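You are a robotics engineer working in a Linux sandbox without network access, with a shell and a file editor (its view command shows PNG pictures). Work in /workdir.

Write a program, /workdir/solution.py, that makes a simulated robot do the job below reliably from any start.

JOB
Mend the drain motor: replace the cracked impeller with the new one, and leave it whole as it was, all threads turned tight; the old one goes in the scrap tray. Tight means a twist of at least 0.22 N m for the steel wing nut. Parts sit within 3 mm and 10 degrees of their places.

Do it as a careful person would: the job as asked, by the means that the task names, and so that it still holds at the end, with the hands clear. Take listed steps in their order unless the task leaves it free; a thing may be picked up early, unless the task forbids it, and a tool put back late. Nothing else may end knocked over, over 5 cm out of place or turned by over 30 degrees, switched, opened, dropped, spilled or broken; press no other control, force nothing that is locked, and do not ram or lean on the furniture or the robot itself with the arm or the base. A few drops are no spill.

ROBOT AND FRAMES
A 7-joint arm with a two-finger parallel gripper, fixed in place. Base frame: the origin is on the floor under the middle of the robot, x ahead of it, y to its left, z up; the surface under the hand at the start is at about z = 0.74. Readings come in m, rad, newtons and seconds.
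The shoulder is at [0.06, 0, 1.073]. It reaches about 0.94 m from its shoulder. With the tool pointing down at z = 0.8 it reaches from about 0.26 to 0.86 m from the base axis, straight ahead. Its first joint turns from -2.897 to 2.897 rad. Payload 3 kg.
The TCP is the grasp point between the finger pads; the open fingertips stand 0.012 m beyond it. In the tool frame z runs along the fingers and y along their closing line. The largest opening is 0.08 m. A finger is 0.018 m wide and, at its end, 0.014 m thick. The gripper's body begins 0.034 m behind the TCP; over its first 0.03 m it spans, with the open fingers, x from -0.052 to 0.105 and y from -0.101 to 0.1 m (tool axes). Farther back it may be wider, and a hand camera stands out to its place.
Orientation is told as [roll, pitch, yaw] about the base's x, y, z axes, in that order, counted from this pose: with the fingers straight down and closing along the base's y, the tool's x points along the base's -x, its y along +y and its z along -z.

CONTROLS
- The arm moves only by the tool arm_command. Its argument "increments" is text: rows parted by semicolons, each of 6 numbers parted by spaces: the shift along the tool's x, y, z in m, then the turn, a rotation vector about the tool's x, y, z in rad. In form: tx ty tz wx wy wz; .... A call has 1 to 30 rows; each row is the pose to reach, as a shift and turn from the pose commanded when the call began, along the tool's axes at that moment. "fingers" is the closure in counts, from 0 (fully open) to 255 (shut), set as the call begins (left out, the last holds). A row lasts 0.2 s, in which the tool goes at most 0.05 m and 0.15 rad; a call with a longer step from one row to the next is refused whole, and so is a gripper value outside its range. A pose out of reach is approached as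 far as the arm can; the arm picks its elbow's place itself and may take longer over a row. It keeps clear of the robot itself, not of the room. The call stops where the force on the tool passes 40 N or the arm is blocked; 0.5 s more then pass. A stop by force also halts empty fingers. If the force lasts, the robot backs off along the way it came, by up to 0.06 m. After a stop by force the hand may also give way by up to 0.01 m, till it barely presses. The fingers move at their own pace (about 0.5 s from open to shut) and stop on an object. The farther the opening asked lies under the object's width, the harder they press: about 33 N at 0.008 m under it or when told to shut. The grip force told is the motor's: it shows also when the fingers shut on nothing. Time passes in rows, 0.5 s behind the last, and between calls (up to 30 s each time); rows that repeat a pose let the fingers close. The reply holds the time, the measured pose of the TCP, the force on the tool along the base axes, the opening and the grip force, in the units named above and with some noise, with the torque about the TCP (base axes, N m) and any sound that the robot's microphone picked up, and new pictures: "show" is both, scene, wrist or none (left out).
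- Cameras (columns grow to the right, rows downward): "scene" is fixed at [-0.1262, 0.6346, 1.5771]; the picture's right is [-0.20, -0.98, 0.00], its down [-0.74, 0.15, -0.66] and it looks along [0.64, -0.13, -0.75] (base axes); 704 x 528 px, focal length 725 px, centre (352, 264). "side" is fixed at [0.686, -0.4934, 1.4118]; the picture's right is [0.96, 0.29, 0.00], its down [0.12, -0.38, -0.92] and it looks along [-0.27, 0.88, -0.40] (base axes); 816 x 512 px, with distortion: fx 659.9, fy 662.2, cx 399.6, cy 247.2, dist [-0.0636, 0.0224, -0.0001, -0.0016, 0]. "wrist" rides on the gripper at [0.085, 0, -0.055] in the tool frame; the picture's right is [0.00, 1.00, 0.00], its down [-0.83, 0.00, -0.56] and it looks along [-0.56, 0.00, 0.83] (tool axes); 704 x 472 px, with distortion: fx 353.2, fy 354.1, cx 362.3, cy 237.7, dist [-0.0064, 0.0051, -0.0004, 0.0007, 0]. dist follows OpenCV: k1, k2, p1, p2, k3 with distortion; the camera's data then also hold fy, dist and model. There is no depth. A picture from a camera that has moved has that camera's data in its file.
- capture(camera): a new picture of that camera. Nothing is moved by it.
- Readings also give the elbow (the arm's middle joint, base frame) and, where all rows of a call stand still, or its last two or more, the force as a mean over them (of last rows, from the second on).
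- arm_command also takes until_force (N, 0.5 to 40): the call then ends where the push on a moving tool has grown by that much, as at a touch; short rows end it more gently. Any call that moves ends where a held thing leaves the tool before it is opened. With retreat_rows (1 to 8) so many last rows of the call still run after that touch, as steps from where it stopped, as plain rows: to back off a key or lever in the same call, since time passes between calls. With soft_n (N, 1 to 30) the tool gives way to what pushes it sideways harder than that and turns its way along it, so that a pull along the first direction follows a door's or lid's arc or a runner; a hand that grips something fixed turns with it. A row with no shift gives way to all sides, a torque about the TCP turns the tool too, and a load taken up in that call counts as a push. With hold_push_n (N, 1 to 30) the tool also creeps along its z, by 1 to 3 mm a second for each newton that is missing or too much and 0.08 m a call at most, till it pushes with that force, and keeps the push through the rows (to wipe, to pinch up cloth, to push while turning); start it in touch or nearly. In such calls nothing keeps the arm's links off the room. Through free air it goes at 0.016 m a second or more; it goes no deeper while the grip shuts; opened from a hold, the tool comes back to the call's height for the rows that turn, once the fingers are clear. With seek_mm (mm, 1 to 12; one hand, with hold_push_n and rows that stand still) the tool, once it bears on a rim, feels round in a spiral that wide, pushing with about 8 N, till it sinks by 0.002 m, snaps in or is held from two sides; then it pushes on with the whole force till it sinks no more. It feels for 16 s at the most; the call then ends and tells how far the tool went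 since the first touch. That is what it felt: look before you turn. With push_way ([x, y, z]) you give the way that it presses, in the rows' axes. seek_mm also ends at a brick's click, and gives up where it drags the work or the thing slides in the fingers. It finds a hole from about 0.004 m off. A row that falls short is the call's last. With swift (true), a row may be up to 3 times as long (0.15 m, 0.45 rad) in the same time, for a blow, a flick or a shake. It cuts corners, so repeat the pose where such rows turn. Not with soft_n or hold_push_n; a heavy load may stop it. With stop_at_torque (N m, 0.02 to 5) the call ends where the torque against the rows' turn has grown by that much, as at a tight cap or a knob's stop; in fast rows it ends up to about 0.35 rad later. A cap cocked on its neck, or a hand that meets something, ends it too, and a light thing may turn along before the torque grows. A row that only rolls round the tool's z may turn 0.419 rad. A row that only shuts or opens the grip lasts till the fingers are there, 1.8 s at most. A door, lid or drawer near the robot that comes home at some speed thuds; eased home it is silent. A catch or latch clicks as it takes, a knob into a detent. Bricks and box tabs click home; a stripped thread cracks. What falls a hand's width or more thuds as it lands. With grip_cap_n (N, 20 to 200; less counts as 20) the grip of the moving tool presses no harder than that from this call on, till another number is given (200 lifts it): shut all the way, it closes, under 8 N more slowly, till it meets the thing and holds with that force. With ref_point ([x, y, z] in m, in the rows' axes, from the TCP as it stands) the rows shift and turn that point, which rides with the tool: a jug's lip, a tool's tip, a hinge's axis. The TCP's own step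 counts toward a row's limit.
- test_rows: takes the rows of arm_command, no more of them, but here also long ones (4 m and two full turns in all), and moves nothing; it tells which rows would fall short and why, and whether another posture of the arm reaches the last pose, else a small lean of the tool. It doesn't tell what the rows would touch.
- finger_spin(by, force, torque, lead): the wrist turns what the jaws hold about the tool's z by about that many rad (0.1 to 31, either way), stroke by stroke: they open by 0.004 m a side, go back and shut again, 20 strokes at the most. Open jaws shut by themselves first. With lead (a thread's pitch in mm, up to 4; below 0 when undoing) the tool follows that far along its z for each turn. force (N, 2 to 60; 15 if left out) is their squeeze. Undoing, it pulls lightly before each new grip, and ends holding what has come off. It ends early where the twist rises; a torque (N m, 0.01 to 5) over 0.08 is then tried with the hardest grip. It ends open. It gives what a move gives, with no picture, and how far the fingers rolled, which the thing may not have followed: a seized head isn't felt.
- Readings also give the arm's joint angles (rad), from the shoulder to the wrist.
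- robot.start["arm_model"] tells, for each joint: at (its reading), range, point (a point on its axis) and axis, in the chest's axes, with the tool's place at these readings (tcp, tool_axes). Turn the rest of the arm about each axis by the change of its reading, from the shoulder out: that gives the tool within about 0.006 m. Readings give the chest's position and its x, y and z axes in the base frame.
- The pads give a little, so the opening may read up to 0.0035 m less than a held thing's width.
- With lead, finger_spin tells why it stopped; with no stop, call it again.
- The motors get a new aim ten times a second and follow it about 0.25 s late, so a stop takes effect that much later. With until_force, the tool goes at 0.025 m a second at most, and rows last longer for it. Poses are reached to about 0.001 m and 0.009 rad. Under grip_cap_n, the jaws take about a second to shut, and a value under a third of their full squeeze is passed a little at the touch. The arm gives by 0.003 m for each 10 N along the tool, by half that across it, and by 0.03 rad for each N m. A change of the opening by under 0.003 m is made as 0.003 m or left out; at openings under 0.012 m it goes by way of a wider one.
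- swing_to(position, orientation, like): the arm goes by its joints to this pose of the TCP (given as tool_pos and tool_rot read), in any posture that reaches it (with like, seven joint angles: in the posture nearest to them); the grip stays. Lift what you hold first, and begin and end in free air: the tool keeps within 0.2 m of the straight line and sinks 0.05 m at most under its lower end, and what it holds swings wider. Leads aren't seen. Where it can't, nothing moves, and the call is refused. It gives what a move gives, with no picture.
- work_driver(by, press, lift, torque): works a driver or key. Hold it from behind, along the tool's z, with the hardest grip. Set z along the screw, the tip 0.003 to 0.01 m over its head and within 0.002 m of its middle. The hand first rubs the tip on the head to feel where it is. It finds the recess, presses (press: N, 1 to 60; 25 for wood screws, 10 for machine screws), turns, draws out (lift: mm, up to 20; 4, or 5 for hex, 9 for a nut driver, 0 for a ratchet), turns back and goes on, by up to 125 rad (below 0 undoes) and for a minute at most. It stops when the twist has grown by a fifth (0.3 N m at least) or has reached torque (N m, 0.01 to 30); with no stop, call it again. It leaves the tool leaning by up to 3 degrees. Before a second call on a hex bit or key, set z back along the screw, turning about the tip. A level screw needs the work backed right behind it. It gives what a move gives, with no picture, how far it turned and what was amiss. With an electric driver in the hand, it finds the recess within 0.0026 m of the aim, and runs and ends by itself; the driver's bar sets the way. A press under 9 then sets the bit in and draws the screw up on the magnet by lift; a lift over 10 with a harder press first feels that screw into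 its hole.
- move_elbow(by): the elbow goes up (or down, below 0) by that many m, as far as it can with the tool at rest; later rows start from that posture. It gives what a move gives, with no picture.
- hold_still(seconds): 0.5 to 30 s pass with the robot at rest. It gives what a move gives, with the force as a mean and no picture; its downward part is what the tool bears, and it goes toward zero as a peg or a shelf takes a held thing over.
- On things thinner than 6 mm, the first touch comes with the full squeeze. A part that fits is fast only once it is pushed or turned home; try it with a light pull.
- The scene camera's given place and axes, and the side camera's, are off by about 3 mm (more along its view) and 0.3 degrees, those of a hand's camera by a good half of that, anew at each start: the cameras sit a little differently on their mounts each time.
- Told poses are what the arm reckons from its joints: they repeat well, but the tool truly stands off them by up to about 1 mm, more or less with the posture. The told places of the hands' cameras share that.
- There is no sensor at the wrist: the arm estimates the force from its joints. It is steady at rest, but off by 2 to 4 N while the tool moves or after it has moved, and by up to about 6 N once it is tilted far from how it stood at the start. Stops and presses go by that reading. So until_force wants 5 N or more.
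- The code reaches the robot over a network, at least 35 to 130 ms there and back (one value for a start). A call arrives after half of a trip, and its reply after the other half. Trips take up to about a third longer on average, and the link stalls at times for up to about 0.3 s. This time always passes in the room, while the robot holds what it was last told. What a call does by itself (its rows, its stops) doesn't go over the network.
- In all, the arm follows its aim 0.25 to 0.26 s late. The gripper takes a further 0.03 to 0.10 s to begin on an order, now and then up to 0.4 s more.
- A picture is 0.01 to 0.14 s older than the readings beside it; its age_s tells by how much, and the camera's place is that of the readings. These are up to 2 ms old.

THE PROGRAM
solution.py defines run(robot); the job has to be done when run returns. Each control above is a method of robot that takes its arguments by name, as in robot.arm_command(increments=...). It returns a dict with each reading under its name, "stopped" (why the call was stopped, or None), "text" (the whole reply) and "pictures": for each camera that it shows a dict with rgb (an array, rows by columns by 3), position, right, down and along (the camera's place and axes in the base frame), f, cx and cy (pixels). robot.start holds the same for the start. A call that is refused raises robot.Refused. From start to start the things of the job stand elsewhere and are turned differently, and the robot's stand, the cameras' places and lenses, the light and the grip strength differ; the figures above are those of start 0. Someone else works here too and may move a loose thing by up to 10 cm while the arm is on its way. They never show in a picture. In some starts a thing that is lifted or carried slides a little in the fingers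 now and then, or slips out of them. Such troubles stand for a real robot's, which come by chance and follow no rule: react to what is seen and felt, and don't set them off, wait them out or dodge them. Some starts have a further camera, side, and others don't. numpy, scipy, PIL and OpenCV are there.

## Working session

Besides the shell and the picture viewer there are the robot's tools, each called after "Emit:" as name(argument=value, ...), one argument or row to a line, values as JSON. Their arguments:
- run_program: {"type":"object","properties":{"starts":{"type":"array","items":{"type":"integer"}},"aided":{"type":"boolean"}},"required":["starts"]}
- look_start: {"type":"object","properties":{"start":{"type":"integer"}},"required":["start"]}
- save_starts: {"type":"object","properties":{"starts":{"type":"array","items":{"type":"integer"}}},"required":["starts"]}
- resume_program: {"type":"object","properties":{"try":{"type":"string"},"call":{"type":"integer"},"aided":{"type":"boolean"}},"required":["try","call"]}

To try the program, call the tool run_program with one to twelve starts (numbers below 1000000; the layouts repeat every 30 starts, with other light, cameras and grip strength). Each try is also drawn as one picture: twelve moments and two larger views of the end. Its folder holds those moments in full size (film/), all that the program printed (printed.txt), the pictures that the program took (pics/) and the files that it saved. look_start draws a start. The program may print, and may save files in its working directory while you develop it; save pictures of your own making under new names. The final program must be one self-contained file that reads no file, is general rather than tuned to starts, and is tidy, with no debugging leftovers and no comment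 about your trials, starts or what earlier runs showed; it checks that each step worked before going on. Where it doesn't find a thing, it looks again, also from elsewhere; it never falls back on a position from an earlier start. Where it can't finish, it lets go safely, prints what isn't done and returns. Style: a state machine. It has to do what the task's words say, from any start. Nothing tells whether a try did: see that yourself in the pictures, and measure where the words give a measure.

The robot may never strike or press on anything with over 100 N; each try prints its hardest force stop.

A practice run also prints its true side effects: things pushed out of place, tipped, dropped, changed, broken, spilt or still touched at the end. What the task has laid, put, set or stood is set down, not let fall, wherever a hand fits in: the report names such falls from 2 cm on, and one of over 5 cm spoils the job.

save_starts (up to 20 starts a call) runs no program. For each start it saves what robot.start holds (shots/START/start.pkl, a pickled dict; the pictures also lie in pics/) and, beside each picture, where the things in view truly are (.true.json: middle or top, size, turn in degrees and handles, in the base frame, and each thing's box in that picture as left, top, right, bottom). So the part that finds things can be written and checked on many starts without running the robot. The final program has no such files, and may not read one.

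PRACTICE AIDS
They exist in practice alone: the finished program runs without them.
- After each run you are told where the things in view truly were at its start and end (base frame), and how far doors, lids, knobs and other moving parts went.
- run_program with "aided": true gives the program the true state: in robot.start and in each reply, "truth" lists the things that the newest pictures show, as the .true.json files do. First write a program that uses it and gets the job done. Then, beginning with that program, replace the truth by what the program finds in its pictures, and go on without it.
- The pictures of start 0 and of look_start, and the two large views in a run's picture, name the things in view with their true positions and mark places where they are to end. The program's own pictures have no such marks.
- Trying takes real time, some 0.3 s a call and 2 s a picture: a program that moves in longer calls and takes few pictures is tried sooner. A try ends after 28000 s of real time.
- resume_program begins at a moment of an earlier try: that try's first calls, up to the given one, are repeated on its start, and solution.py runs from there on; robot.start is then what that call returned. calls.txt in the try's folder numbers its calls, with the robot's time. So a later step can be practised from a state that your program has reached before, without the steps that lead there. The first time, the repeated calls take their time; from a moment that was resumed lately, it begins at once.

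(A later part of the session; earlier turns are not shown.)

```bash
cd /workdir; cat src/e_arm.py src/f_plan.py
```

```text
# --------------------------------------------------------------------- arm

class Trouble(Exception):
    """A step did not work out."""


class Arm:
    """Moves the hand by poses and keeps track of the pose that was last commanded."""

    TOOL_AXES = np.array([-1.0, 1.0, -1.0])
    ROW_SHIFT, ROW_TURN, ROW_ROLL, MOST_ROWS = 0.04, 0.13, 0.4, 30
    WRIST_UP, WRIST_ASIDE, REACH = 0.21, 0.088, (0.2, 0.705)
    UPPER_ARM, FOREARM, FOREARM_KINK = 0.327, 0.393, 0.21
    ROLL_MARGIN = 0.45

    def __init__(self, robot):
        self.robot = robot
        model = robot.start["arm_model"]
        self.shoulder = np.add(robot.start["chest position"], model["point"][0])
        self.roll_middle = np.mean(model["range"][6])
        self.roll_room = np.ptp(model["range"][6]) / 2 - self.ROLL_MARGIN
        self.read(robot.start)
        self.aim = self.hand
        self.opening = self.width

    def read(self, reply):
        self.reply = reply
        self.hand = pose(reply["tool_pos"], rotvec=Rotation.from_euler("xyz", reply["tool_rot"]).as_rotvec())
        self.width = reply["width"]
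        return reply

    def azimuth(self, hand):
        return np.arctan2(*(hand[:3, 3] - self.shoulder)[1::-1])

    def easy_yaw(self, hand):
        """The yaw at which the wrist joint is in the middle of its range at this place."""
        return self.azimuth(hand) - self.roll_middle

    def roll_off(self, hand):
        return wrap(yaw_of(hand) - self.easy_yaw(hand))

    def wrist(self, hand):
        """The pose of the joint that bends the wrist, with y along its axis."""
        towards = np.arctan2(*apply(np.linalg.inv(hand), self.shoulder)[1::-1])
        return hand @ pose(yaw=towards) @ pose((self.WRIST_ASIDE, 0, self.WRIST_UP))

    def bend(self, hand):
        """The angle by which the hand bends down from the forearm, with the elbow up. The wrist flips where it is 0."""
        way = self.wrist(hand)[:3, 3] - self.shoulder
        reach = np.linalg.norm(way)
        corner = np.arccos(np.clip((reach ** 2 + self.FOREARM ** 2 - self.UPPER_ARM ** 2) / (2 * reach * self.FOREARM), -1, 1))
        forearm = np.arcsin(way[2] / reach) - corner - self.FOREARM_KINK
        return forearm - np.arctan2(-hand[2, 2], -hand[:3, 2] @ unit(way * LEVEL))

    def reaches(self, hand):
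        reach = np.linalg.norm(self.wrist(hand)[:3, 3] - self.shoulder)
        return self.REACH[0] < reach < self.REACH[1] and abs(self.roll_off(hand)) < self.roll_room and self.bend(hand) > 0.08

    def line(self, start, end, shift=ROW_SHIFT, turn=ROW_TURN):
        """Poses along a straight move, turning the way that the wrist joint allows."""
        swing = wrap(self.azimuth(end) - self.azimuth(start)) + self.roll_off(end) - self.roll_off(start)
        lean = turn_of(np.linalg.inv(pose(yaw=swing) @ start) @ end)
        way = end[:3, 3] - start[:3, 3]
        count = int(max(1, np.ceil(np.linalg.norm(way) / shift), np.ceil((abs(swing) + np.linalg.norm(lean)) / turn)))
        return [nudged(start, share * np.r_[way, swing * UP]) @ pose(rotvec=share * lean)
                for share in np.arange(1, count + 1) / count]

    @staticmethod
    def arc(start, axis, angle, rise, step=ROW_TURN):
        """Poses of a screw motion about the z of the pose axis."""
        count = int(max(1, np.ceil(abs(angle) / step)))
        return [axis @ pose(share * rise * UP, share * angle) @ np.linalg.inv(axis) @ start
                for share in np.arange(1, count + 1) / count]

    def rows(self, poses):
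        """The poses as shifts and turns from the pose last commanded, in the tool's axes."""
        back, rows = np.linalg.inv(self.aim), []
        for target in poses[:self.MOST_ROWS]:
            step = back @ target
            turn = turn_of(step) * self.TOOL_AXES
            if rows and np.linalg.norm(turn - rows[-1][3:]) > np.pi:
                turn -= 2 * np.pi * unit(turn)
            rows.append(np.r_[step[:3, 3] * self.TOOL_AXES, turn])
        return rows

    @staticmethod
    def written(rows):
        return "; ".join(" ".join(f"{value:.6f}" for value in row) for row in rows)

    def can_follow(self, *targets):
        """Asks the robot whether its joints allow straight moves by way of the targets."""
        poses = [hand for leg in zip((self.aim, *targets), targets) for hand in self.line(*leg, shift=0.1, turn=0.4)]
        return "would fall short" not in self.robot.test_rows(increments=self.written(self.rows(poses)))["text"]

    def follow(self, poses, opening=None, **options):
        """Runs through the poses; tells whether something stopped the move."""
        if opening is not None:
            self.opening = opening
            options["fingers"] = int(round(255 * (1 - opening / 0.08)))
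        while poses:
            rows = list(takewhile(lambda row: np.linalg.norm(row[3:]) < 3.6, self.rows(poses)))
            stopped = self.read(self.robot.arm_command(increments=self.written(rows), **options))["stopped"]
            self.aim = self.hand if stopped or "hold_push_n" in options else poses[len(rows) - 1]
            if stopped:
                return True
            poses = poses[len(rows):]
        return False

    def move(self, *targets, opening=None, gently=False):
        """Moves through free air by way of the targets."""
        poses = []
        for start, end in zip((self.aim, *targets), targets):
            poses += self.line(start, end, self.ROW_SHIFT / (2 if gently else 1)) + [end]
        stopped = self.follow(poses, opening)
        error = np.r_[self.hand[:3, 3] - self.aim[:3, 3], turn_of(self.hand @ np.linalg.inv(self.aim))]
        if stopped or np.linalg.norm(error[:3]) > 5 * MM or np.linalg.norm(error[3:]) > 0.05:
            self.aim = self.hand
            raise Trouble(f"the hand did not arrive ({self.reply['stopped']})")
        self.aim = nudged(self.aim, 0.4 * error)

    def feel(self, target, force=6):
        """Moves slowly towards the target; tells whether the hand touched something."""
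        return self.follow(self.line(self.aim, target, shift=4 * MM), until_force=force)

    def seek(self, force):
        """Feels round for the way down."""
        way = self.aim[:3, :3].T @ -UP * self.TOOL_AXES
        self.follow([self.aim] * 5, hold_push_n=force, seek_mm=4, push_way=[float(value) for value in way])

    def grip(self, opening):
        self.follow([self.aim], opening)

    def twist(self):
        """The torque about the upright that the resting hand bears."""
        return np.mean([self.read(self.robot.hold_still(seconds=0.5))["wrist_torque"][2] for _ in range(4)])

    def raise_elbow(self, leeway=0.12):
        """Brings the elbow back up where it has drifted to one side."""
        aside = np.cross(unit((self.hand[:3, 3] - self.shoulder) * LEVEL), self.reply["elbow"] - self.shoulder)[2]
        if abs(aside) > leeway:
            self.read(self.robot.move_elbow(by=0.3))

    def picture(self):
        self.follow([self.aim], show="wrist")
        return self.reply["pictures"]["wrist"]


# ------------------------------------------------------------------- parts

class Place(Enum):
    PUMP = "fast on the pump"
    STUD = "loose on its stud"
    BENCH = "on the bench"
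    TRAY = "in the scrap tray"
    HAND = "in the hand"
    ASTRAY = "astray"
    LOST = "not found"


@dataclass
class Grip:
    """A way to hold a part: the hand's pose in the part's frame, and the part's width there."""

    hand: np.ndarray
    width: float
    awkward: float      # below 1 where the part can be fitted in this grip
    rights: bool = True     # whether the part is turned upright when it is set down
    play: float = 17 * MM

    @property
    def opening(self):
        return self.width + self.play

    @property
    def plain(self):
        return self.awkward < 1


def grips_at(point, yaws, width, awkward):
    return [Grip(pose(np.array(point) * MM, np.radians(yaw)), width * MM, awkward) for yaw in yaws]


@dataclass(eq=False)
class Part:
    """A loose thing: its model, how it is held, where it belongs and where it is."""

    name: str
    shape: Shape
    anchor: tuple               # a point (mm) and its colour, to look for
    period: float               # the turn after which it looks the same
    place: Place
    grips: list = ()
    sides: tuple = ()           # the sides it can fall on: tilt and azimuth in degrees
    seat: np.ndarray = None     # its pose in the pump's frame
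    entry: float = 0.0          # how far over its seat it meets the stud or the shaft
    pose: np.ndarray = None     # where it is, or was taken from
    near: np.ndarray = None     # where it was when it got lost

    def lose(self, near):
        self.place, self.near = Place.LOST, near[:3, 3]

    def middle(self, placed):
        return apply(placed, self.shape.high[2] / 2 * UP)

    def rests(self, height):
        """The poses in which it can lie on a surface at this height."""
        rests = all_round(pose(height * UP), self.period)
        for tilt, azimuth in np.radians(self.sides).reshape(-1, 2):
            tipped = pose(rotvec=(0, tilt, 0)) @ pose(yaw=-azimuth)
            rests += all_round(shifted(tipped, (height - lowest([(self.shape, tipped)])) * UP), step=0.2)
        return rests


def wing_nut(name, side):
    grips = grips_at((0, 0, 15), (90, -90), 13.5, 0) + grips_at((0, 0, 16), (0, 180), 38, 1.5)
    return Part(name, NUT, ((0, 0, 12), ANY), np.pi, Place.PUMP, grips, ((90, 0), (120, 0)),
                pose(np.array([0, side * STUD_SPACING, NUT_SEAT]) * MM), (STUD_TOP - NUT_SEAT) * MM)


def impeller(name, shape, tint, place):
    grips = grips_at((0, 0, 28.5), range(0, 360, 90), 14.8, 0)
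    grips += grips_at((0, 0, 28.5), (yaw for yaw in range(0, 360, 6) if yaw % 90), 20, 1)
    grips += grips_at((0, 0, 7), range(0, 360, 90), 52, 2) + grips_at((0, 0, 1), range(45, 360, 90), 52, 2)
    return Part(name, shape, ((0, 0, 20), tint), np.pi / 2, place, grips, ((123, 45), (144, 0), (180, 0), (91, 0)),
                pose(SHAFT_FOOT * MM * UP), (SHAFT_TOP - SHAFT_FOOT) * MM)


def cover():
    grips = [grip for yaw in range(-180, 180, 15) for grip in grips_at((0, 0, 58), [yaw], 27, abs(yaw) / 240)]
    grips += grips_at((-52, 0, 18), (0, 180), 22, 2)
    sides = [(180, 0), (127, 0), (90, 0)]
    for side in SIDES:
        grips += grips_at((0, side * STUD_SPACING, 19), (90, -90), 20, 2)
        sides += [(135, side * 140), (129, side * 32), (90, side * 28), (90, side * 130)]
    return Part("cover", COVER, ((0, 0, 45), GREY), 2 * np.pi, Place.PUMP, grips, tuple(sides),
                pose(PLATE_TOP * MM * UP), (STUD_TOP - PLATE_TOP) * MM)


# ---------------------------------------------------------------- planning

class Workplace:
    """What stands on the bench, and the ways for the hand among it."""

    MARGIN = 5 * MM
    HOVER = 0.09
    CEILING = BENCH + 0.41
    STANCES = [pose(rotvec=(0, np.radians(lean), 0)) for lean in (0, 5, -5, 10, -10, 15, -15, 22, -22, 30, -30, 40, 48)]
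    PERCHES = np.array([BASE_TOP, CRADLE_TOP, PLATE_TOP, SHAFT_TOP, NUT_SEAT, STUD_TOP]) * MM
    UNCHANGED = 0.03

    def __init__(self, arm):
        self.arm = arm
        self.pump = None
        self.leaflets = []
        self.survey = []        # the first views of the bench
        self.surveyed = []      # the things that they show
        self.changes = []       # the same views taken again, each with how it differs
        self.failed_hands = []
        self.false_sightings = []
        self.pinches = []
        self.random = np.random.default_rng(0)
        self.nuts = [wing_nut("left wing nut", 1), wing_nut("right wing nut", -1)]
        self.cover = cover()
        self.old = impeller("cracked impeller", OLD_IMPELLER, ANY, Place.PUMP)
        self.new = impeller("new impeller", NEW_IMPELLER, GREY, Place.LOST)
        self.tray = Part("scrap tray", TRAY, ((45, 0, 20), RED), np.pi, Place.LOST)
        self.parts = [*self.nuts, self.cover, self.old, self.tray, self.new]

    def others(self, part=None):
        return [other for other in self.parts if other is not part and other.place not in (Place.HAND, Place.LOST)]

    def lost(self):
        return next((part for part in self.parts if part.place == Place.LOST), None)

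    def things(self, without=None):
        """All that stands about, as (shape, pose)."""
        return [(STAND, self.pump), *self.leaflets, *((part.shape, part.pose) for part in self.others(without))]

    def is_over_pump(self, placed):
        return apart(placed, self.pump) < 0.1 and placed[2, 3] > BENCH + 0.06

    def is_in_tray(self, part):
        return self.tray.place == Place.BENCH and np.all(
            np.abs(apply(np.linalg.inv(self.tray.pose), part.middle(part.pose))) < TRAY.high)

    def is_vacant(self, part, placed):
        """Tells whether the part may be at this pose, as no other thing is."""
        middle = part.middle(placed)
        return STAND.distance(self.pump, middle[None])[0] > -4 * MM and all(
            np.linalg.norm(other.middle(other.pose) - middle) > 0.015
            for other in self.others(part) if other is not self.tray and part is not self.tray)

    def is_borne(self, part, placed):
        """Tells whether the part rests on the bench or on another thing at this pose."""
        itself = [(part.shape, placed)]
        height = lowest(itself) - BENCH
        return height > -5 * MM and (height < 6 * MM or gap(itself, self.things(part)) < 5 * MM)

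    def room_at(self, part, points, limit=0.05):
        return np.min([shape.distance(where, points, limit) for shape, where in self.things(part)], axis=0)

    def change_at(self, part, spots):
        """How much has changed at these spots over the bench, by the view that shows least; nan where none tells."""
        points, things = spots + (BENCH + 6 * MM) * UP, self.things(part) + self.surveyed
        return np.fmin.reduce([np.full(len(spots), np.nan)] + [
            np.where(view.shows(points, things + earlier.blockers), change[view.cells(view.project(points))], np.nan)
            for earlier, (view, change) in zip(self.survey, self.changes)])

    def floors(self, part, heights, spots):
        """The spots at each of the heights where a thing would bear the part, unless nothing has changed there."""
        raised = []
        for height in heights:
            below, above = (self.room_at(part, spots + (BENCH + height + step * MM) * UP) for step in (-2, 6))
            if height == 0:
                raised.append(spots[above > 0])
            elif part is self.cover:
                raised.append(spots[np.linalg.norm(spots - self.pump[:3, 3] * LEVEL, axis=1) < 0.07] + height * UP)
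            else:
                raised.append(spots[(below < 1 * MM) & (above > 5 * MM)] + height * UP)
        spots = np.concatenate(raised)
        return spots[~(self.change_at(part, spots) < self.UNCHANGED)]

    def changed_spots(self, part):
        """The places where the bench has changed the most."""
< truncated lines 327-340 >
...       """Lists of the poses that a lost part may have, the quickest to check first."""
        if part.pose is not None:
            yield [part.pose] if part.seat is None else [part.pose, self.pump @ part.seat]
        for heights, tries in (([0], 6), (self.PERCHES, 12))[:2 if part.grips else 1]:
            options = dict(floors=partial(self.floors, part, heights), tries=tries)
            found = [self.find(view, part, part.rests(BENCH), centre, radius, **options) for view in views]
            yield [placed for fits in found for _, placed in fits[:tries // 2]]

    def locate(self, part, views, centre, radius):
        """The likeliest pose of a part that may lie anyhow, and how well two of the views bear it out."""
        best, things = (0.0, None), self.things(part)
        for guesses in self.guesses(part, views, centre, radius):
            for placed in guesses:
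                for slack in (6 * MM, 2 * MM):
                    placed = refine(views, part.shape, placed, ANY_WAY, slack, things)[0]
                match = np.mean(sorted(view.match(part.shape, placed, things) for view in views)[-2:])
                log('  cand', round(float(match), 2), part.middle(placed).round(3), np.degrees(tilt_of(placed)).round(), self.is_borne(part, placed))
                match -= 0.05 * sum(apart(placed, other) < 0.01 for other in self.false_sightings)
                if match > best[0] and self.is_vacant(part, placed) and self.is_borne(part, placed):
                    best = (match, placed)
            if best[0] > SURE_MATCH + (0 if part in self.nuts else 0.08):
                break
        return best

    def settle(self, part, placed):
        """Takes a measured pose for a part and works out which place that is."""
        upright = tilt_of(placed) < 0.15
        bottom = lowest([(part.shape, placed)])
        part.pose, part.place = placed, Place.ASTRAY
        if part is self.tray or (bottom < BENCH + 5 * MM and not self.is_in_tray(part)):
            part.pose = shifted(placed, (BENCH - bottom) * UP)
            if upright or part is self.tray:
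                part.pose, part.place = pose(placed[:3, 3] * LEVEL + BENCH * UP, yaw_of(placed)), Place.BENCH
        elif part is self.old and self.is_in_tray(part):
            part.place = Place.TRAY
        elif upright and apart(placed, self.pump @ part.seat) < 3 * MM:
            off = np.linalg.inv(self.pump @ part.seat) @ placed
            if part in self.nuts and off[2, 3] < part.entry + 3 * MM:
                part.pose, part.place = self.pump @ part.seat @ pose(max(0, off[2, 3]) * UP, yaw_of(off)), Place.STUD
            elif abs(off[2, 3]) < 3 * MM and abs(wrap(yaw_of(off), part.period)) < 0.1:
                part.pose, part.place = self.pump @ part.seat, Place.PUMP

    def movers(self, hand, opening, load=None):
        """The fingers, the hand, the wrist and the load, which is a shape and its pose in the hand."""
        return [*fingers_at(hand, opening), (HAND, hand), (WRIST, self.arm.wrist(hand)),
                *([(load[0], hand @ load[1])] if load else [])]

    def room(self, hand, opening, part, enough=0.02):
        """The least gap while the open hand comes down on the part along its own z; 0 or less where it can't."""
        if not all(self.arm.reaches(hand @ pose(back * UP)) for back in (0, self.HOVER)):
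            return -0.05
        obstacles, movers = self.things(part), self.movers(hand, opening)
        least = gap(movers[2:], obstacles, min(enough, lowest(movers[2:]) - BENCH - 2 * MM))
        fingers = gap(movers[:2], obstacles, min(2 * MM, lowest(movers[:2]) - BENCH)) - 1.5 * MM
        if min(least, fingers) <= 0:
            return min(least, fingers)
        for back in np.linspace(0, self.HOVER, 5)[1:]:
            least = gap(self.movers(hand @ pose(back * UP), opening), obstacles, least)
        return least

    def is_attainable(self, hand):
        """Tells whether the arm's joints allow this pose, if the hand is tilted in it."""
        return tilt_of(hand) < 0.1 or self.arm.can_follow(shifted(hand, self.HOVER * UP), hand, hand @ pose(self.HOVER * UP))

    def effort(self, hand):
        """What speaks against a hand pose: a long roll of the wrist, a wrist near flipping, or a failure there."""
        arm = self.arm
        failures = sum(np.abs(hand - other)[:3, :3].max() < 0.2 and apart(hand, other) < 0.02 for other in self.failed_hands)
        return 0.05 * abs(arm.roll_off(hand) - arm.roll_off(arm.aim)) + 2 * max(0, 0.25 - arm.bend(hand)) + 0.7 * failures

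    def grip_options(self, part):
        """(cost, grip) for the ways to take the part as it lies."""
        if part.place in (Place.PUMP, Place.STUD):
            return [(grip.awkward + self.effort(part.pose @ grip.hand), grip) for grip in part.grips if grip.plain]
        options, back, rights = [], np.linalg.inv(part.pose), part is not self.old
        for grip in part.grips:
            jaws = part.pose @ grip.hand
            if abs(jaws[2, 1]) > 0.35:
                continue
            steepest = jaws @ pose(rotvec=(0, np.arctan2(jaws[2, 0], jaws[2, 2]), 0))
            for stance in self.STANCES:
                hand = steepest @ stance
                held = np.linalg.inv(back @ hand)
                tipped = min(tilt_of(other @ held) for other in self.STANCES if other[0, 2] > -0.4) if rights else 0
                sunk = max(0, BENCH + 2 * MM - lowest(fingers_at(hand, grip.opening)))
                for rise in np.arange(sunk, 11 * MM, 4 * MM):
                    plain = part.place == Place.BENCH and rise == 0 and tilt_of(stance) == 0
                    awkward = grip.awkward if plain else max(1, grip.awkward) + tilt_of(stance) + 30 * rise + 3 * tipped
                    options.append((awkward + self.effort(hand),
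                                    Grip(back @ shifted(hand, rise * UP), grip.width, awkward, rights)))
        return options

    def grip_for(self, part):
        """The best of the part's own grips that there is room for, or None."""
        best, itself = (9, None), [(part.shape, part.pose)]
        for cost, grip in sorted(self.grip_options(part), key=lambda option: option[0]):
            if cost >= best[0]:
                break
            hand = part.pose @ grip.hand
            room = self.room(hand, grip.opening, part)
            cost += 200 * max(0, 0.012 - room)
            if room > 3 * MM and cost < best[0] and all(
                    gap(self.movers(hand @ pose(back * UP), opening), itself) > 0
                    for back, opening in ((0, grip.width + 4 * MM), (0, grip.opening), (0.02, grip.opening))
            ) and self.is_attainable(hand):
                best = (cost, grip)
        return best[1]

    def pinch(self, part, yaw, lean, shift, rise):
        """A grip on whatever of the part comes between the pads at this pose of the hand, and its cost."""
        itself = [(part.shape, part.pose)]
        hand = pose(part.middle(part.pose), yaw) @ pose((shift, 0, 0), rotvec=(0, lean, 0))
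        hand = shifted(hand, (lowest(itself) + rise - lowest(fingers_at(hand, 0))) * UP)
        x, y, z = apply(np.linalg.inv(hand) @ part.pose, part.shape.frame).T
        between = y[(np.abs(x) < 10 * MM) & (z > -13 * MM)]
        if np.count_nonzero((np.abs(x) < 7 * MM) & (np.abs(z) < 10 * MM)) < 10 or np.ptp(between) > 0.07:
            return np.inf, None
        hand = hand @ pose((0, (between.max() + between.min()) / 2, 0))
        grip = Grip(np.linalg.inv(part.pose) @ hand, np.ptp(between), 9, rights=False, play=9 * MM)
        room = gap([(HAND, hand)], itself, self.room(hand, grip.opening, part, 6 * MM))
        lever = np.linalg.norm(apply(np.linalg.inv(hand), part.middle(part.pose))[::2])
        cost = 30 * lever + 200 * (6 * MM - room) + self.effort(hand)
        return (cost, grip) if room > 2 * MM else (cost + 3, None)

    def pinch_for(self, part):
        """Feels out in thought a way to move a part that none of its own grips gets at, by refining random ones."""
        size = part.shape.radius
        low, high = np.array([-np.pi, -0.6, -size, 0]), np.array([np.pi, 0.9, size, size])
        trials, best = [*self.pinches, *self.random.uniform(low, high, (1200, 4))], []
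        for spread in (0.04, 0.03, 0.02, 0.015, 0.01, 0.007, 0):
            best = sorted(best + [(*self.pinch(part, *trial), trial) for trial in trials], key=itemgetter(0))[:25]
            self.pinches = [trial for _, _, trial in best]
            trials = self.random.normal(np.repeat(self.pinches, 8, axis=0), spread * (high - low))
        for _, grip, _ in best:
            if grip is not None and self.is_attainable(part.pose @ grip.hand):
                return grip
        raise Trouble(f"the hand has no room at the {part.name}")

    def roomy(self, hands, opening, part):
        return (hand for hand in sorted(hands, key=self.effort) if self.room(hand, opening, part) > self.MARGIN)

    def seating_for(self, part, held, opening):
        """A hand pose that brings the held part to its seat."""
        seat = self.pump @ part.seat
        yaws = np.arange(0, 2 * np.pi, part.period)
        if part in self.nuts:
            yaws = [self.arm.easy_yaw(seat) + np.pi / 2 + yaw_of(held) - yaw_of(seat)]
        for hand in self.roomy([seat @ pose(yaw=yaw) @ np.linalg.inv(held) for yaw in yaws], opening, part):
            return hand
        raise Trouble(f"the hand has no room to fit the {part.name}")

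    def placings(self, part, held, grip, spots):
        """Hand poses that set the held part down on one of the spots, those first that leave it the right way up."""
        top = UP if grip.rights else part.pose[2, :3]
        for stance in sorted(self.STANCES, key=lambda stance: np.arccos(np.clip((stance @ held)[2, :3] @ top, -1, 1))
                             + 0.5 * tilt_of(stance)):
            bottom = min(lowest([(part.shape, stance @ held)]), lowest(fingers_at(stance, grip.opening)) - 2 * MM)
            centred = shifted(stance, -part.middle(stance @ held) * LEVEL - bottom * UP)
            for spot in spots:
                yield from self.roomy([shifted(hand, spot) for hand in all_round(centred, step=0.27)], grip.opening, part)

    def scrapping_for(self, held, grip):
        """A hand pose that sets the held cracked impeller down in the tray."""
        spots = apply(self.tray.pose, np.array([(0, 0, TRAY_FLOOR), (15, 0, TRAY_FLOOR), (-15, 0, TRAY_FLOOR)]) * MM)
        for hand in filter(self.is_attainable, self.placings(self.old, held, grip, spots)):
            return hand
        raise Trouble("the hand has no room at the scrap tray")

    def claims(self, part):
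        """The room that the hand will need at the other things on the bench."""
        movers = []
        for other in self.others(part):
            with suppress(Trouble):
                if other is self.tray and self.old.place != Place.TRAY:
                    grip = self.old.grips[0]
                    movers += self.movers(self.scrapping_for(np.linalg.inv(grip.hand), grip), grip.opening)
                elif other.place == Place.BENCH and (grip := self.grip_for(other)):
                    movers += self.movers(other.pose @ grip.hand, grip.opening)
        return movers

    def is_bare(self, points):
        blockers = [(PUMP, self.pump), *self.leaflets]
        return np.any([view.tinted(points, BROWN) & view.shows(points, blockers) for view in self.survey], axis=0)

    def free_spots(self, part):
        """Bare places on the bench that the part fits on, the handiest first."""
        spots = grid(self.pump[:3, 3], 0.3, 15 * MM) + BENCH * UP
        size = np.linalg.norm(part.shape.corners[:, :2], axis=1).max()
        room = self.room_at(part, spots + 5 * MM * UP, 0.2)
        spots, room = spots[room > size + 0.02], room[room > size + 0.02]
        cost = np.abs(np.linalg.norm(spots - self.pump[:3, 3], axis=1) - 0.17)
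        if tilt_of(part.pose) > 0.3:
            cost += 5 * np.maximum(0, 0.12 - room)
        cost += 2 * np.maximum(0, np.abs(np.linalg.norm((spots - self.arm.shoulder) * LEVEL, axis=1) - 0.55) - 0.13)
        for other in self.others(part):
            wanted = 0.19 if self.cover in (part, other) else 0.13 if other is self.tray else 0.08
            if not self.is_over_pump(other.pose):
                cost += 5 * np.maximum(0, wanted - np.linalg.norm((spots - other.pose[:3, 3]) * LEVEL, axis=1))
        for hand in self.failed_hands:
            cost += np.linalg.norm(spots - hand[:3, 3], axis=1) < size + 0.03
        patch = grid((0, 0), max(size + 0.015, 0.05), 8 * MM)
        return (spot for spot in spots[np.argsort(cost)] if np.mean(self.is_bare(spot + patch)) > 0.95)

    def parking_for(self, part, held, grip):
        """A hand pose that stands the held part on the bench, where it is easy to take again and in nobody's way."""
        spots, claims = list(islice(self.free_spots(part), 60)), self.claims(part)
        handy = [other for other in part.grips if other.awkward < 0.2]
        for wanted in (3 * self.MARGIN, self.MARGIN):
            for hand in islice(self.placings(part, held, grip, spots), 400):
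                stood = self.stood(part, hand @ held, BENCH)
                if gap([(part.shape, stood)], claims) > wanted - self.MARGIN and any(
                        self.room(stood @ other.hand, other.opening, part) > wanted for other in handy
                ) and self.is_attainable(hand):
                    return hand
        raise Trouble(f"there is no free place for the {part.name}")

    @staticmethod
    def stood(part, placed, floor):
        """The pose that a part takes when it is let go and comes to stand."""
        return pose(part.middle(placed) * LEVEL + floor * UP, yaw_of(placed))

    def clearance(self, hand, opening, load):
        movers = self.movers(hand, opening, load)
        return min(gap(movers, self.things()), lowest(movers) - BENCH)

    def route(self, target, opening, load=None):
        """Waypoints to the target: straight if it is near, or else up, across at the lowest clear height, and down."""
        start = self.arm.aim
        ends = [self.clearance(hand, opening, load) for hand in (start, target)]
        wanted = min([3 * self.MARGIN, *(0.7 * room for room in ends if room > 0)])
        ways = [[start, target]] if np.linalg.norm(target[:3, 3] - start[:3, 3]) < 0.07 else []
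        for height in np.arange(max(start[2, 3], target[2, 3]), self.CEILING + 0.03, 0.02):
            ways.append([*(shifted(hand, (height - hand[2, 3]) * UP) for hand in (start, target)), target])
        for way in ways:
            hands = [hand for leg in zip(way, way[1:]) for hand in self.arm.line(*leg, shift=0.015, turn=0.15)]
            if all(self.clearance(hand, opening, load) > wanted for hand in hands):
                return [point for point, before in zip(way, (start, *way)) if not np.allclose(point, before)] or [target]
        raise Trouble("there is no clear way for the hand")
```

```bash
cd /workdir; cat src/g_job.py
```

```text
# ----------------------------------------------------------- state machine

class Job:
    """The state machine. Each state is a method that returns the next state."""

    CLOSE = 0.035           # the height over a grip for the last look
    EMPTY = 1.2 * MM        # an opening below this holds nothing
    HOLD_NOISE = np.array([1.8 * MM, 1.8 * MM, 1.8 * MM, 0.12, 0.12, 0.12])
    PITCH = 1.0 * MM
    MOST_HALF_TURNS = 20
    TIGHT = 0.45            # N m: twice what is asked, as the torque is only estimated
    MOST_STEPS, MOST_SETBACKS = 500, 45

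    def __init__(self, robot):
        self.robot = robot
        self.arm = Arm(robot)
        self.world = Workplace(self.arm)
        self.mount = np.eye(4)
        self.part = self.goal = None        # the part at work and the place it is to go to
        self.grip = self.held = None        # how it is taken, and its pose in the hand while it is held
        self.planned = None                 # the hand pose that the present step is making for
        self.survey_hands = []              # the hand poses from which the bench was first seen
        self.setbacks = 0

    def run(self):
        state = self.find_pump
        for _ in range(self.MOST_STEPS):
            log_state(self, state)
            try:
                state = state()
            except (Trouble, self.robot.Refused) as trouble:
                print(f"Trouble: {trouble}.")
                state = self.recover
                self.setbacks += 1
            if state is None:
                return
            if self.setbacks > self.MOST_SETBACKS:
                break
        self.give_up()

    # ------------------------------------------------------------- looking

    def look(self):
        picture = self.arm.picture()
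        blockers = fingers_at(self.arm.hand, self.arm.width, FINGER_SHADOW)
        if self.held is not None:
            blockers.append((self.part.shape, self.arm.hand @ self.held))
        return View(picture, self.mount, blockers)

    def fixed_views(self):
        for name in self.robot.start["pictures"]:
            if name != "wrist":
                yield View(self.robot.capture(camera=name)["pictures"][name])

    def spot_pump(self, views):
        found = [pair for view in views for pair in search(
            view, PUMP, ((-60, 0, 106), YELLOW), all_round(pose(BENCH * UP)), self.arm.shoulder, 0.9)[:1]]
        match, placed = max(found, key=itemgetter(0), default=(0, None))
        return placed if match > GOOD_MATCH else None

    def look_round(self, centre):
        """Views of a place from three sides."""
        arm, world, views = self.arm, self.world, []
        for turn in np.array([1.9, 0.0, -1.9]) * np.copysign(1, arm.roll_off(arm.aim)):
            for height, nearer in product((0.23, 0.32), (0.0, 0.06, 0.12)):
                over = pose(centre * LEVEL + (BENCH + height) * UP + nearer * unit((arm.shoulder - centre) * LEVEL))
                hand = over @ pose(yaw=arm.easy_yaw(over) + turn) @ pose((-0.03, 0, 0))
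                if arm.reaches(hand) and world.clearance(hand, 0.08, self.load) > 0.025:
                    self.travel(hand, 0.08 if self.held is None else None)
                    views.append(self.look())
                    break
        return views

    def look_for(self, part, centres, radius):
        """Searches round one centre after another; tells whether the part was found."""
        best = (GOOD_MATCH, None)
        for centre in centres:
            self.setbacks += 1
            best = max(best, self.world.locate(part, self.look_round(centre), centre, radius), key=itemgetter(0))
            log('search', part.name, round(float(best[0]), 2))
            if best[0] > SURE_MATCH:
                break
        if best[1] is not None:
            self.world.settle(part, best[1])
            log('found', part.name, part.place.name, part.middle(part.pose).round(4), np.degrees(tilt_of(part.pose)).round(), truth_of(self, part), self.world.change_at(part, part.middle(part.pose)[None] * LEVEL).round(3))
        return best[1] is not None

    def sight(self, part, view):
        """Brings the part's pose up to date; tells whether it is about where it was thought to be."""
        world, before = self.world, part.pose
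        rests = all_round(shifted(before, -before[:3, 3] * LEVEL), part.period if tilt_of(before) < 0.01 else 2 * np.pi)
        found = best_fits(view, part.shape, [before], ON_A_LEVEL, 2 * MM, world.things(part))
        found += world.find(view, part, rests, before[:3, 3], 0.012)[:1]
        if part.place == Place.BENCH and all(match < SURE_MATCH for match, _ in found):
            found += world.find(view, part, rests, before[:3, 3], 0.15)[:1]
        match, placed = max(found, key=itemgetter(0))
        log('sight', part.name, [round(float(m), 2) for m, _ in found], found and ((placed - before)[:2, 3] / MM).round(1), found and np.degrees(turn_of(placed @ np.linalg.inv(before))[2]).round(1))
        if part.place in (Place.PUMP, Place.STUD):
            if match > GOOD_MATCH and apart(placed, before) < 3.5 * MM:
                part.pose = shifted(placed, (before - placed)[:3, 3])
                return turn_between(placed, before) < 0.2
        elif match > GOOD_MATCH:
            unmoved = apart(placed, before) < 5 * MM and turn_between(placed, before) < 0.2
            if unmoved or match > SURE_MATCH:
                part.pose = placed
                return unmoved
        world.false_sightings.append(before)
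        part.lose(before)
        return False

    def check_hold(self):
        """Makes sure that the part is in the fingers and measures whether it has slid in them."""
        arm, part = self.arm, self.part
        picture = arm.picture()
        if arm.width < self.EMPTY:
            raise Trouble(f"the {part.name} is not in the fingers")
        view = View(picture, self.mount, fingers_at(np.eye(4), arm.width, FINGER_SHADOW), arm.hand)
        guesses = [shifted(self.held, -slide * MM * arm.hand[2, :3]) for slide in (0, 2, 4, 6, 9, 12, 16)]
        match, held = best_fits(view, part.shape, guesses, IN_THE_FINGERS, 2 * MM)[0]
        change = np.r_[(held - self.held)[:3, 3], turn_of(held @ np.linalg.inv(self.held))]
        log('hold', part.name, round(float(match), 2), (change[:3] / MM).round(1), change[3:].round(2), arm.width, 'SLID' if np.any(np.abs(change) > self.HOLD_NOISE) else '')
        if match > 0.5:
            self.held = nudged(self.held, change * (np.abs(change) > self.HOLD_NOISE))
        if match <= 0.5 or tilt_of(self.held) > 0.1 or abs(arm.width - self.grip.width) > 3 * MM:
            self.grip = replace(self.grip, awkward=1)

    # ------------------------------------------------------------ handling

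    @property
    def load(self):
        return None if self.held is None else (self.part.shape, self.held)

    @property
    def held_pose(self):
        return self.arm.hand @ self.held

    def travel(self, target, opening=None):
        self.arm.raise_elbow(0.05)
        way = self.world.route(target, max(self.arm.width, opening or 0), self.load)
        self.arm.move(*way, opening=opening, gently=self.held is not None)

    def shut(self, grip):
        self.arm.grip(0.0)
        if self.arm.width < self.EMPTY or (grip.plain and abs(self.arm.width - grip.width) > 4 * MM):
            raise Trouble(f"the fingers missed the {self.part.name}")
        self.grip, self.held = grip, np.linalg.inv(grip.hand)

    def pull_clear(self):
        """Raises the held part off what it stands on or sticks in; tells whether it came free."""
        arm, world, part = self.arm, self.world, self.part
        start, bottom = arm.aim, lowest([(part.shape, self.held_pose)])
        if world.is_over_pump(self.held_pose):
            way = [shifted(start, max(0, (world.pump @ part.seat)[2, 3] + part.entry + 8 * MM - bottom) * UP)]
        else:
            rise = max(0, BENCH + 0.035 - bottom)
            way = [shifted(start, min(rise, 0.01) * UP), start @ pose(rise / start[2, 2] * UP)]
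        free = not any(arm.feel(hand, 14) for hand in way) or arm.width < self.EMPTY
        if free:
            part.place = Place.HAND
        return free

    def set_down(self, hand, floor):
        """Lowers the held part till it stands on a floor, and lets go of it."""
        arm, part = self.arm, self.part

        def height():
            return lowest(self.world.movers(arm.hand, arm.width, self.load)) - floor

        arm.move(shifted(hand, (arm.aim - hand)[2, 3] * UP))
        touched = arm.feel(shifted(hand, -0.015 * UP))
        log('down', touched, round(height() / MM, 1), np.degrees(tilt_of(self.held_pose)).round())
        if arm.width < self.EMPTY or height() > 6 * MM:
            self.check_hold()
        if not touched or height() > (6 * MM if self.grip.plain else 18 * MM):
            raise Trouble(f"the {part.name} did not come to stand")
        self.world.settle(part, self.world.stood(part, self.held_pose, floor) if self.grip.rights else self.held_pose)
        self.let_go()

    def let_go(self):
        self.arm.grip(max(self.grip.opening, self.arm.width + 10 * MM))
        self.held = None
        self.arm.move(self.arm.aim @ pose(self.world.HOVER * UP))

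    def regrip(self, roll):
        """Lets go of the nut, lifts the fingers over its wings, rolls back and takes it again."""
        arm, nut = self.arm, self.part
        above = shifted(arm.aim, 0.022 * UP)
        back = arm.arc(above, above, roll, 0.0, arm.ROW_ROLL)
        self.held = None
        if arm.follow([arm.aim, arm.aim, above, *back], self.grip.opening):
            raise Trouble(f"the fingers caught on the {nut.name}")
        arm.raise_elbow()
        grip = min(nut.grips, key=lambda grip: abs(wrap(yaw_of(nut.pose @ grip.hand) - yaw_of(arm.aim))))
        arm.move(nut.pose @ grip.hand)
        self.shut(grip)

    def turn_nut(self, angle, **options):
        """Turns the held nut about its stud, clockwise below 0; tells whether the turn was stopped."""
        arm, nut = self.arm, self.part
        seat, before = self.world.pump @ nut.seat, arm.roll_off(arm.aim)
        rise = max(self.PITCH * angle / (2 * np.pi), (seat - nut.pose)[2, 3])
        stopped = arm.follow(arm.arc(arm.aim, seat, angle, rise, arm.ROW_TURN if options else arm.ROW_ROLL), **options)
        turned = arm.roll_off(arm.aim) - before
        nut.pose = nut.pose @ pose(rise * turned / angle * UP, turned)
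        log('turn', round(turned, 2), stopped, arm.reply['wrist_torque'][2], arm.reply['force'], arm.width, round((nut.pose - seat)[2, 3] / MM, 1))
        return stopped

    def wind_back(self):
        """Regrips the nut if the wrist has no room left to turn it on; gives the room."""
        if self.arm.roll_off(self.arm.aim) < 0.1 - np.pi / 2:
            self.regrip(np.pi)
        return self.arm.roll_off(self.arm.aim) + np.pi / 2

    def comes_off(self):
        """Pulls lightly at the held nut."""
        arm = self.arm
        height = arm.hand[2, 3]
        arm.follow([shifted(arm.aim, 3 * MM * UP)] * 2)
        log('pull', round((arm.hand[2, 3] - height) / MM, 1))
        return arm.hand[2, 3] - height > 1.5 * MM

    # -------------------------------------------------------------- states

    def find_pump(self):
        """Finds the pump in the pictures at hand or from other sides, and checks it from above."""
        arm, world = self.arm, self.world
        pictures = self.robot.start["pictures"].values()
        arm.move(shifted(arm.aim, (world.CEILING - arm.aim[2, 3]) * UP))
        guess = self.spot_pump(View(picture) for picture in pictures)
        for azimuth in (0.8, 0.0, -0.8, 0.4, 1.2, 1.8, None):
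            if guess is not None:
                arm.move(guess @ pose((-0.17, 0, world.CEILING - BENCH)), opening=0.08)
                world.survey, self.survey_hands = [self.look()], [arm.hand]
                world.pump = self.spot_pump(world.survey)
                if world.pump is not None and apart(world.pump, guess) < 0.05:
                    return self.calibrate
            if azimuth is not None:
                arm.move(pose(arm.shoulder * LEVEL + world.CEILING * UP, azimuth) @ pose((0.42, 0, 0)))
                guess = self.spot_pump([self.look(), *self.fixed_views()])
        raise Trouble("the pump is nowhere to be seen")

    def calibrate(self):
        """Fits the pump's pose and the hand camera's mount to views from three sides."""
        arm, world = self.arm, self.world
        for turn, height in ((-2.0, 0.30), (0.0, 0.22), (2.0, 0.22)):
            arm.move(pose(world.pump[:3, 3] + height * UP, arm.easy_yaw(world.pump) + turn))
            world.survey.append(self.look())
            self.survey_hands.append(arm.hand)
        world.pump, self.mount = refine(world.survey, PUMP, world.pump, ON_A_LEVEL, 8 * MM, mount=np.eye(4))
        log('pump', world.pump[:2, 3].round(4), np.degrees(yaw_of(world.pump)).round(2), (self.mount[:3, 3] / MM).round(1))
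        if min(view.match(PUMP, world.pump) for view in world.survey) < GOOD_MATCH:
            raise Trouble("the views of the pump do not agree")
        for part in (*world.nuts, world.cover, world.old):
            part.pose = world.pump @ part.seat
        return self.map_bench

    def map_bench(self):
        """Finds the leaflets, the scrap tray and the new impeller in the views of the pump."""
        world = self.world
        world.leaflets = find_leaflets(world.survey, world.pump)
        log('leaflets', [((np.linalg.inv(world.pump) @ w)[:2, 3].round(3), np.degrees(yaw_of(w) - yaw_of(world.pump)).round()) for _, w in world.leaflets])
        for part in (world.tray, world.new):
            rests = all_round(pose(BENCH * UP), part.period)
            found = [pair for view in world.survey for pair in world.find(view, part, rests, world.pump[:3, 3], 0.47)]
            match, placed = max(found, key=itemgetter(0), default=(0, None))
            log('map', part.name, round(float(match), 2))
            if match > GOOD_MATCH:
                world.settle(part, placed)
        world.surveyed = [(part.shape, part.pose) for part in world.others()]
        return self.choose

    def steps_left(self):
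        """The parts that have yet to be moved, each with its next place."""
        world = self.world
        take_off = [(part, Place.BENCH) for part in (*world.nuts, world.cover)]
        swap = [(world.old, Place.TRAY), (world.new, Place.PUMP)]
        put_on = [(part, Place.PUMP) for part in (world.cover, *world.nuts)]
        steps = swap + put_on if world.new.place == Place.PUMP else take_off + swap
        return [(part, place) for part, place in steps if part.place != place]

    def choose(self):
        """Decides what is to be done next."""
        self.planned = None
        if self.world.lost():
            return self.search
        if self.held is None:
            self.part, self.goal = next(iter(self.steps_left()), (None, None))
            return self.approach if self.part else self.inspect
        if self.goal == Place.TRAY:
            return self.scrap
        return self.fit if self.goal == Place.PUMP and self.grip.plain else self.park

    def search(self):
        """Takes the first views again, and looks for a lost part where it was last and where the bench has changed."""
        world, part = self.world, self.world.lost()
        if part.near is None:
            return self.comb
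        world.changes = []
        for hand, earlier in zip(self.survey_hands, world.survey):
            self.travel(hand, 0.08 if self.held is None else None)
            view = self.look()
            world.changes.append((view, view.changes(earlier, world.pump[:3, 3])))
        spots = sorted(islice(world.changed_spots(part), 3), key=lambda spot: np.linalg.norm((spot - part.near) * LEVEL))
        return self.choose if self.look_for(part, [part.near, *spots, world.pump[:3, 3]], 0.1) else self.comb

    def comb(self):
        """Looks for a lost part everywhere round the pump."""
        world, part = self.world, self.world.lost()
        world.changes = []
        centres = apply(world.pump, [(0, -0.2, 0), (-0.15, 0, 0), (0, 0.2, 0), (0.08, 0, 0), (-0.05, -0.38, 0)])
        if not self.look_for(part, centres, 0.18):
            raise Trouble(f"the {part.name} is nowhere to be seen")
        return self.choose

    def approach(self):
        """Brings the open hand over the part, and makes sure twice that it is still there."""
        world, part = self.world, self.part
        for height in (world.HOVER, self.CLOSE):
            self.grip = world.grip_for(part) or world.pinch_for(part)
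            log('grip', part.name, 'room', round(world.room(part.pose @ self.grip.hand, self.grip.opening, part) / MM, 1), 'awk', round(self.grip.awkward, 2), 'w', round(self.grip.width / MM), np.degrees(tilt_of(part.pose @ self.grip.hand)).round())
            self.planned = part.pose @ self.grip.hand
            self.travel(self.planned @ pose(height * UP), self.grip.opening)
            self.arm.raise_elbow()
            if not self.sight(part, self.look()):
                return self.choose
        return self.grasp

    def grasp(self):
        arm, part = self.arm, self.part
        hand = part.pose @ self.grip.hand
        arm.move(hand @ pose(self.CLOSE * UP))
        if not arm.feel(hand, 8):
            arm.move(hand)
        elif np.linalg.norm((arm.hand - hand)[:3, 3]) > 3 * MM:
            raise Trouble(f"the fingers touched something at the {part.name}")
        self.shut(self.grip)
        if part in self.world.nuts and part.place in (Place.PUMP, Place.STUD):
            part.place = Place.STUD
            return self.engage if self.goal == Place.PUMP else self.unscrew
        part.place = Place.HAND
        return self.lift

    def unscrew(self):
        """Turns the nut off by half turns, and pulls at it after each."""
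        arm, nut = self.arm, self.part
        for _ in range(self.MOST_HALF_TURNS):
            if self.turn_nut(max(0.2, np.pi / 2 - arm.roll_off(arm.aim))):
                raise Trouble(f"the {nut.name} does not turn")
            if self.comes_off():
                return self.lift
            self.regrip(-np.pi)
        raise Trouble(f"the {nut.name} does not come off")

    def lift(self):
        if not self.pull_clear():
            raise Trouble(f"the {self.part.name} does not come free")
        self.check_hold()
        return self.choose

    def park(self):
        """Stands the held part on a free piece of the bench, righting it if it was taken lying."""
        self.planned = self.world.parking_for(self.part, self.held, self.grip)
        self.travel(shifted(self.planned, self.CLOSE * UP))
        self.check_hold()
        self.set_down(self.planned, BENCH)
        return self.confirm

    def scrap(self):
        """Sets the cracked impeller down in the tray, making sure twice that the tray is still there."""
        world = self.world
        for height in (world.HOVER, self.CLOSE + 0.01):
            self.planned = world.scrapping_for(self.held, self.grip)
            self.travel(shifted(self.planned, height * UP))
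            self.check_hold()
            if not self.sight(world.tray, self.look()):
                return self.choose
        self.set_down(world.scrapping_for(self.held, self.grip), BENCH + TRAY_FLOOR * MM)
        return self.confirm

    def fit(self):
        """Puts the held part on its shaft or studs, feeling for the way if it does not slide on."""
        arm, world, part = self.arm, self.world, self.part
        seat, is_nut = world.pump @ part.seat, part in world.nuts

        def is_on():
            log('fit', round((self.held_pose - seat)[2, 3] / MM, 1), ((self.held_pose - seat)[:2, 3] / MM).round(1))
            return (self.held_pose - seat)[2, 3] < (part.entry - 2.5 * MM if is_nut else 5.5 * MM)

        self.planned = world.seating_for(part, self.held, self.grip.opening)
        self.travel(shifted(self.planned, (part.entry + 0.015) * UP))
        arm.raise_elbow()
        self.check_hold()
        if not self.grip.plain:
            return self.park
        hand = world.seating_for(part, self.held, self.grip.opening)
        arm.move(shifted(hand, (part.entry + 0.005) * UP))
        arm.feel(shifted(hand, -4 * MM * UP))
        if arm.width < self.EMPTY or not is_on():
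            self.check_hold()
        if not is_on():
            arm.seek(8 if is_nut else 10)
        if not is_on():
            arm.feel(shifted(arm.aim, ((hand - arm.aim)[2, 3] - 4 * MM) * UP), 10)
        if not is_on():
            raise Trouble(f"the {part.name} does not go on")
        if is_nut:
            part.pose, part.place = pose(apply(seat, THREAD * MM * UP), yaw_of(self.held_pose)), Place.STUD
            return self.engage
        part.pose, part.place = seat, Place.PUMP
        self.let_go()
        return self.confirm

    def engage(self):
        """Starts the nut on its thread with a light push, and tries it with a pull."""
        arm = self.arm
        for _ in range(3):
            room = self.wind_back()
            arm.follow([shifted(arm.aim, -1.5 * MM * UP)])
            self.turn_nut(-room, stop_at_torque=0.4)
            turned = shifted(arm.aim, 1.5 * MM * UP)
            arm.follow([turned])
            loose = self.comes_off()
            arm.follow([turned])
            if not loose:
                return self.run_down
        raise Trouble(f"the {self.part.name} does not take its thread")

    def run_down(self):
        """Spins the nut down its stud till it meets the cover."""
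        for _ in range(self.MOST_HALF_TURNS):
            if self.turn_nut(-self.wind_back(), stop_at_torque=0.4):
                return self.tighten
        raise Trouble(f"the {self.part.name} does not meet the cover")

    def tighten(self):
        """Turns the nut on in small steps. Its twist is the torque that goes when the fingers open."""
        arm, nut = self.arm, self.part
        for step in range(20):
            self.turn_nut(-min(0.15, self.wind_back()))
            loaded = arm.twist()
            log('twist', round(loaded, 2))
            if step > 1 and loaded < self.TIGHT / 2 and arm.width < self.grip.width:
                break
            if loaded > self.TIGHT + 0.15:
                arm.grip(self.grip.opening)
                twist = loaded - arm.twist()
                log('true twist', round(twist, 2))
                if twist > self.TIGHT:
                    print(f"The {nut.name} is tight, with {twist:.2f} N m.")
                    nut.pose[2, 3], nut.place = (self.world.pump @ nut.seat)[2, 3], Place.PUMP
                    self.let_go()
                    return self.confirm
                self.shut(self.grip)
        return self.run_down

    def confirm(self):
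        """Looks whether the part is where it was put."""
        world, part, view = self.world, self.part, self.look()
        self.sight(part, view)
        if part.place == Place.TRAY:
            self.sight(world.tray, view)
            if not world.is_in_tray(part):
                part.lose(part.pose)
        return self.choose

    def inspect(self):
        """Draws the hand back and looks whether all is still as it should be."""
        world = self.world
        self.part = world.old
        over = pose(world.tray.pose[:3, 3] + 0.32 * UP)
        self.travel(over @ pose(yaw=self.arm.easy_yaw(over)) @ pose((-0.05, 0, 0)), 0.08)
        self.confirm()
        if self.steps_left() or world.tray.place == Place.LOST:
            return self.choose
        print("The drain motor is mended.")
        return None

    def recover(self):
        """Backs off after a trouble. A part that is held is put down and taken afresh."""
        arm, world, part = self.arm, self.world, self.part
        if world.cover.pose is None:
            return self.find_pump
        if self.planned is not None:
            world.failed_hands.append(self.planned)
        if self.held is not None:
            if arm.width > self.EMPTY and self.pull_clear():
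                self.grip = replace(self.grip, awkward=1)
                return self.park
            part.lose(self.held_pose)
            self.held = None
        elif part is not None and part.place not in (Place.PUMP, Place.TRAY, Place.LOST):
            part.lose(part.pose)
        if self.grip is not None and arm.width < self.grip.opening - 3 * MM:
            arm.grip(self.grip.opening)
        if arm.aim[2, 3] < BENCH + 0.2:
            arm.feel(arm.aim @ pose(0.05 * UP), 15)
        return self.choose

    def give_up(self):
        """Puts down what is held, draws the hand back and tells what is not done."""
        arm, world = self.arm, self.world
        troubles = (Trouble, self.robot.Refused)
        with suppress(*troubles):
            if self.held is not None and self.pull_clear():
                self.park()
        with suppress(*troubles):
            if self.held is not None:
                arm.feel(shifted(arm.aim, (BENCH - arm.aim[2, 3]) * UP))
                self.part.place = Place.ASTRAY
                self.let_go()
        with suppress(*troubles):
            arm.feel(shifted(arm.aim, max(0, BENCH + 0.3 - arm.aim[2, 3]) * UP), 15)
        print("The drain motor is not mended.")
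        for part, place in self.steps_left():
            print(f"Not done: the {part.name} is {part.place.value}, not {place.value}.")
        if world.new.place != Place.PUMP:
            print("Not done: the cover and the wing nuts are not put back over a new impeller.")


def run(robot):
    Job(robot).run()
```

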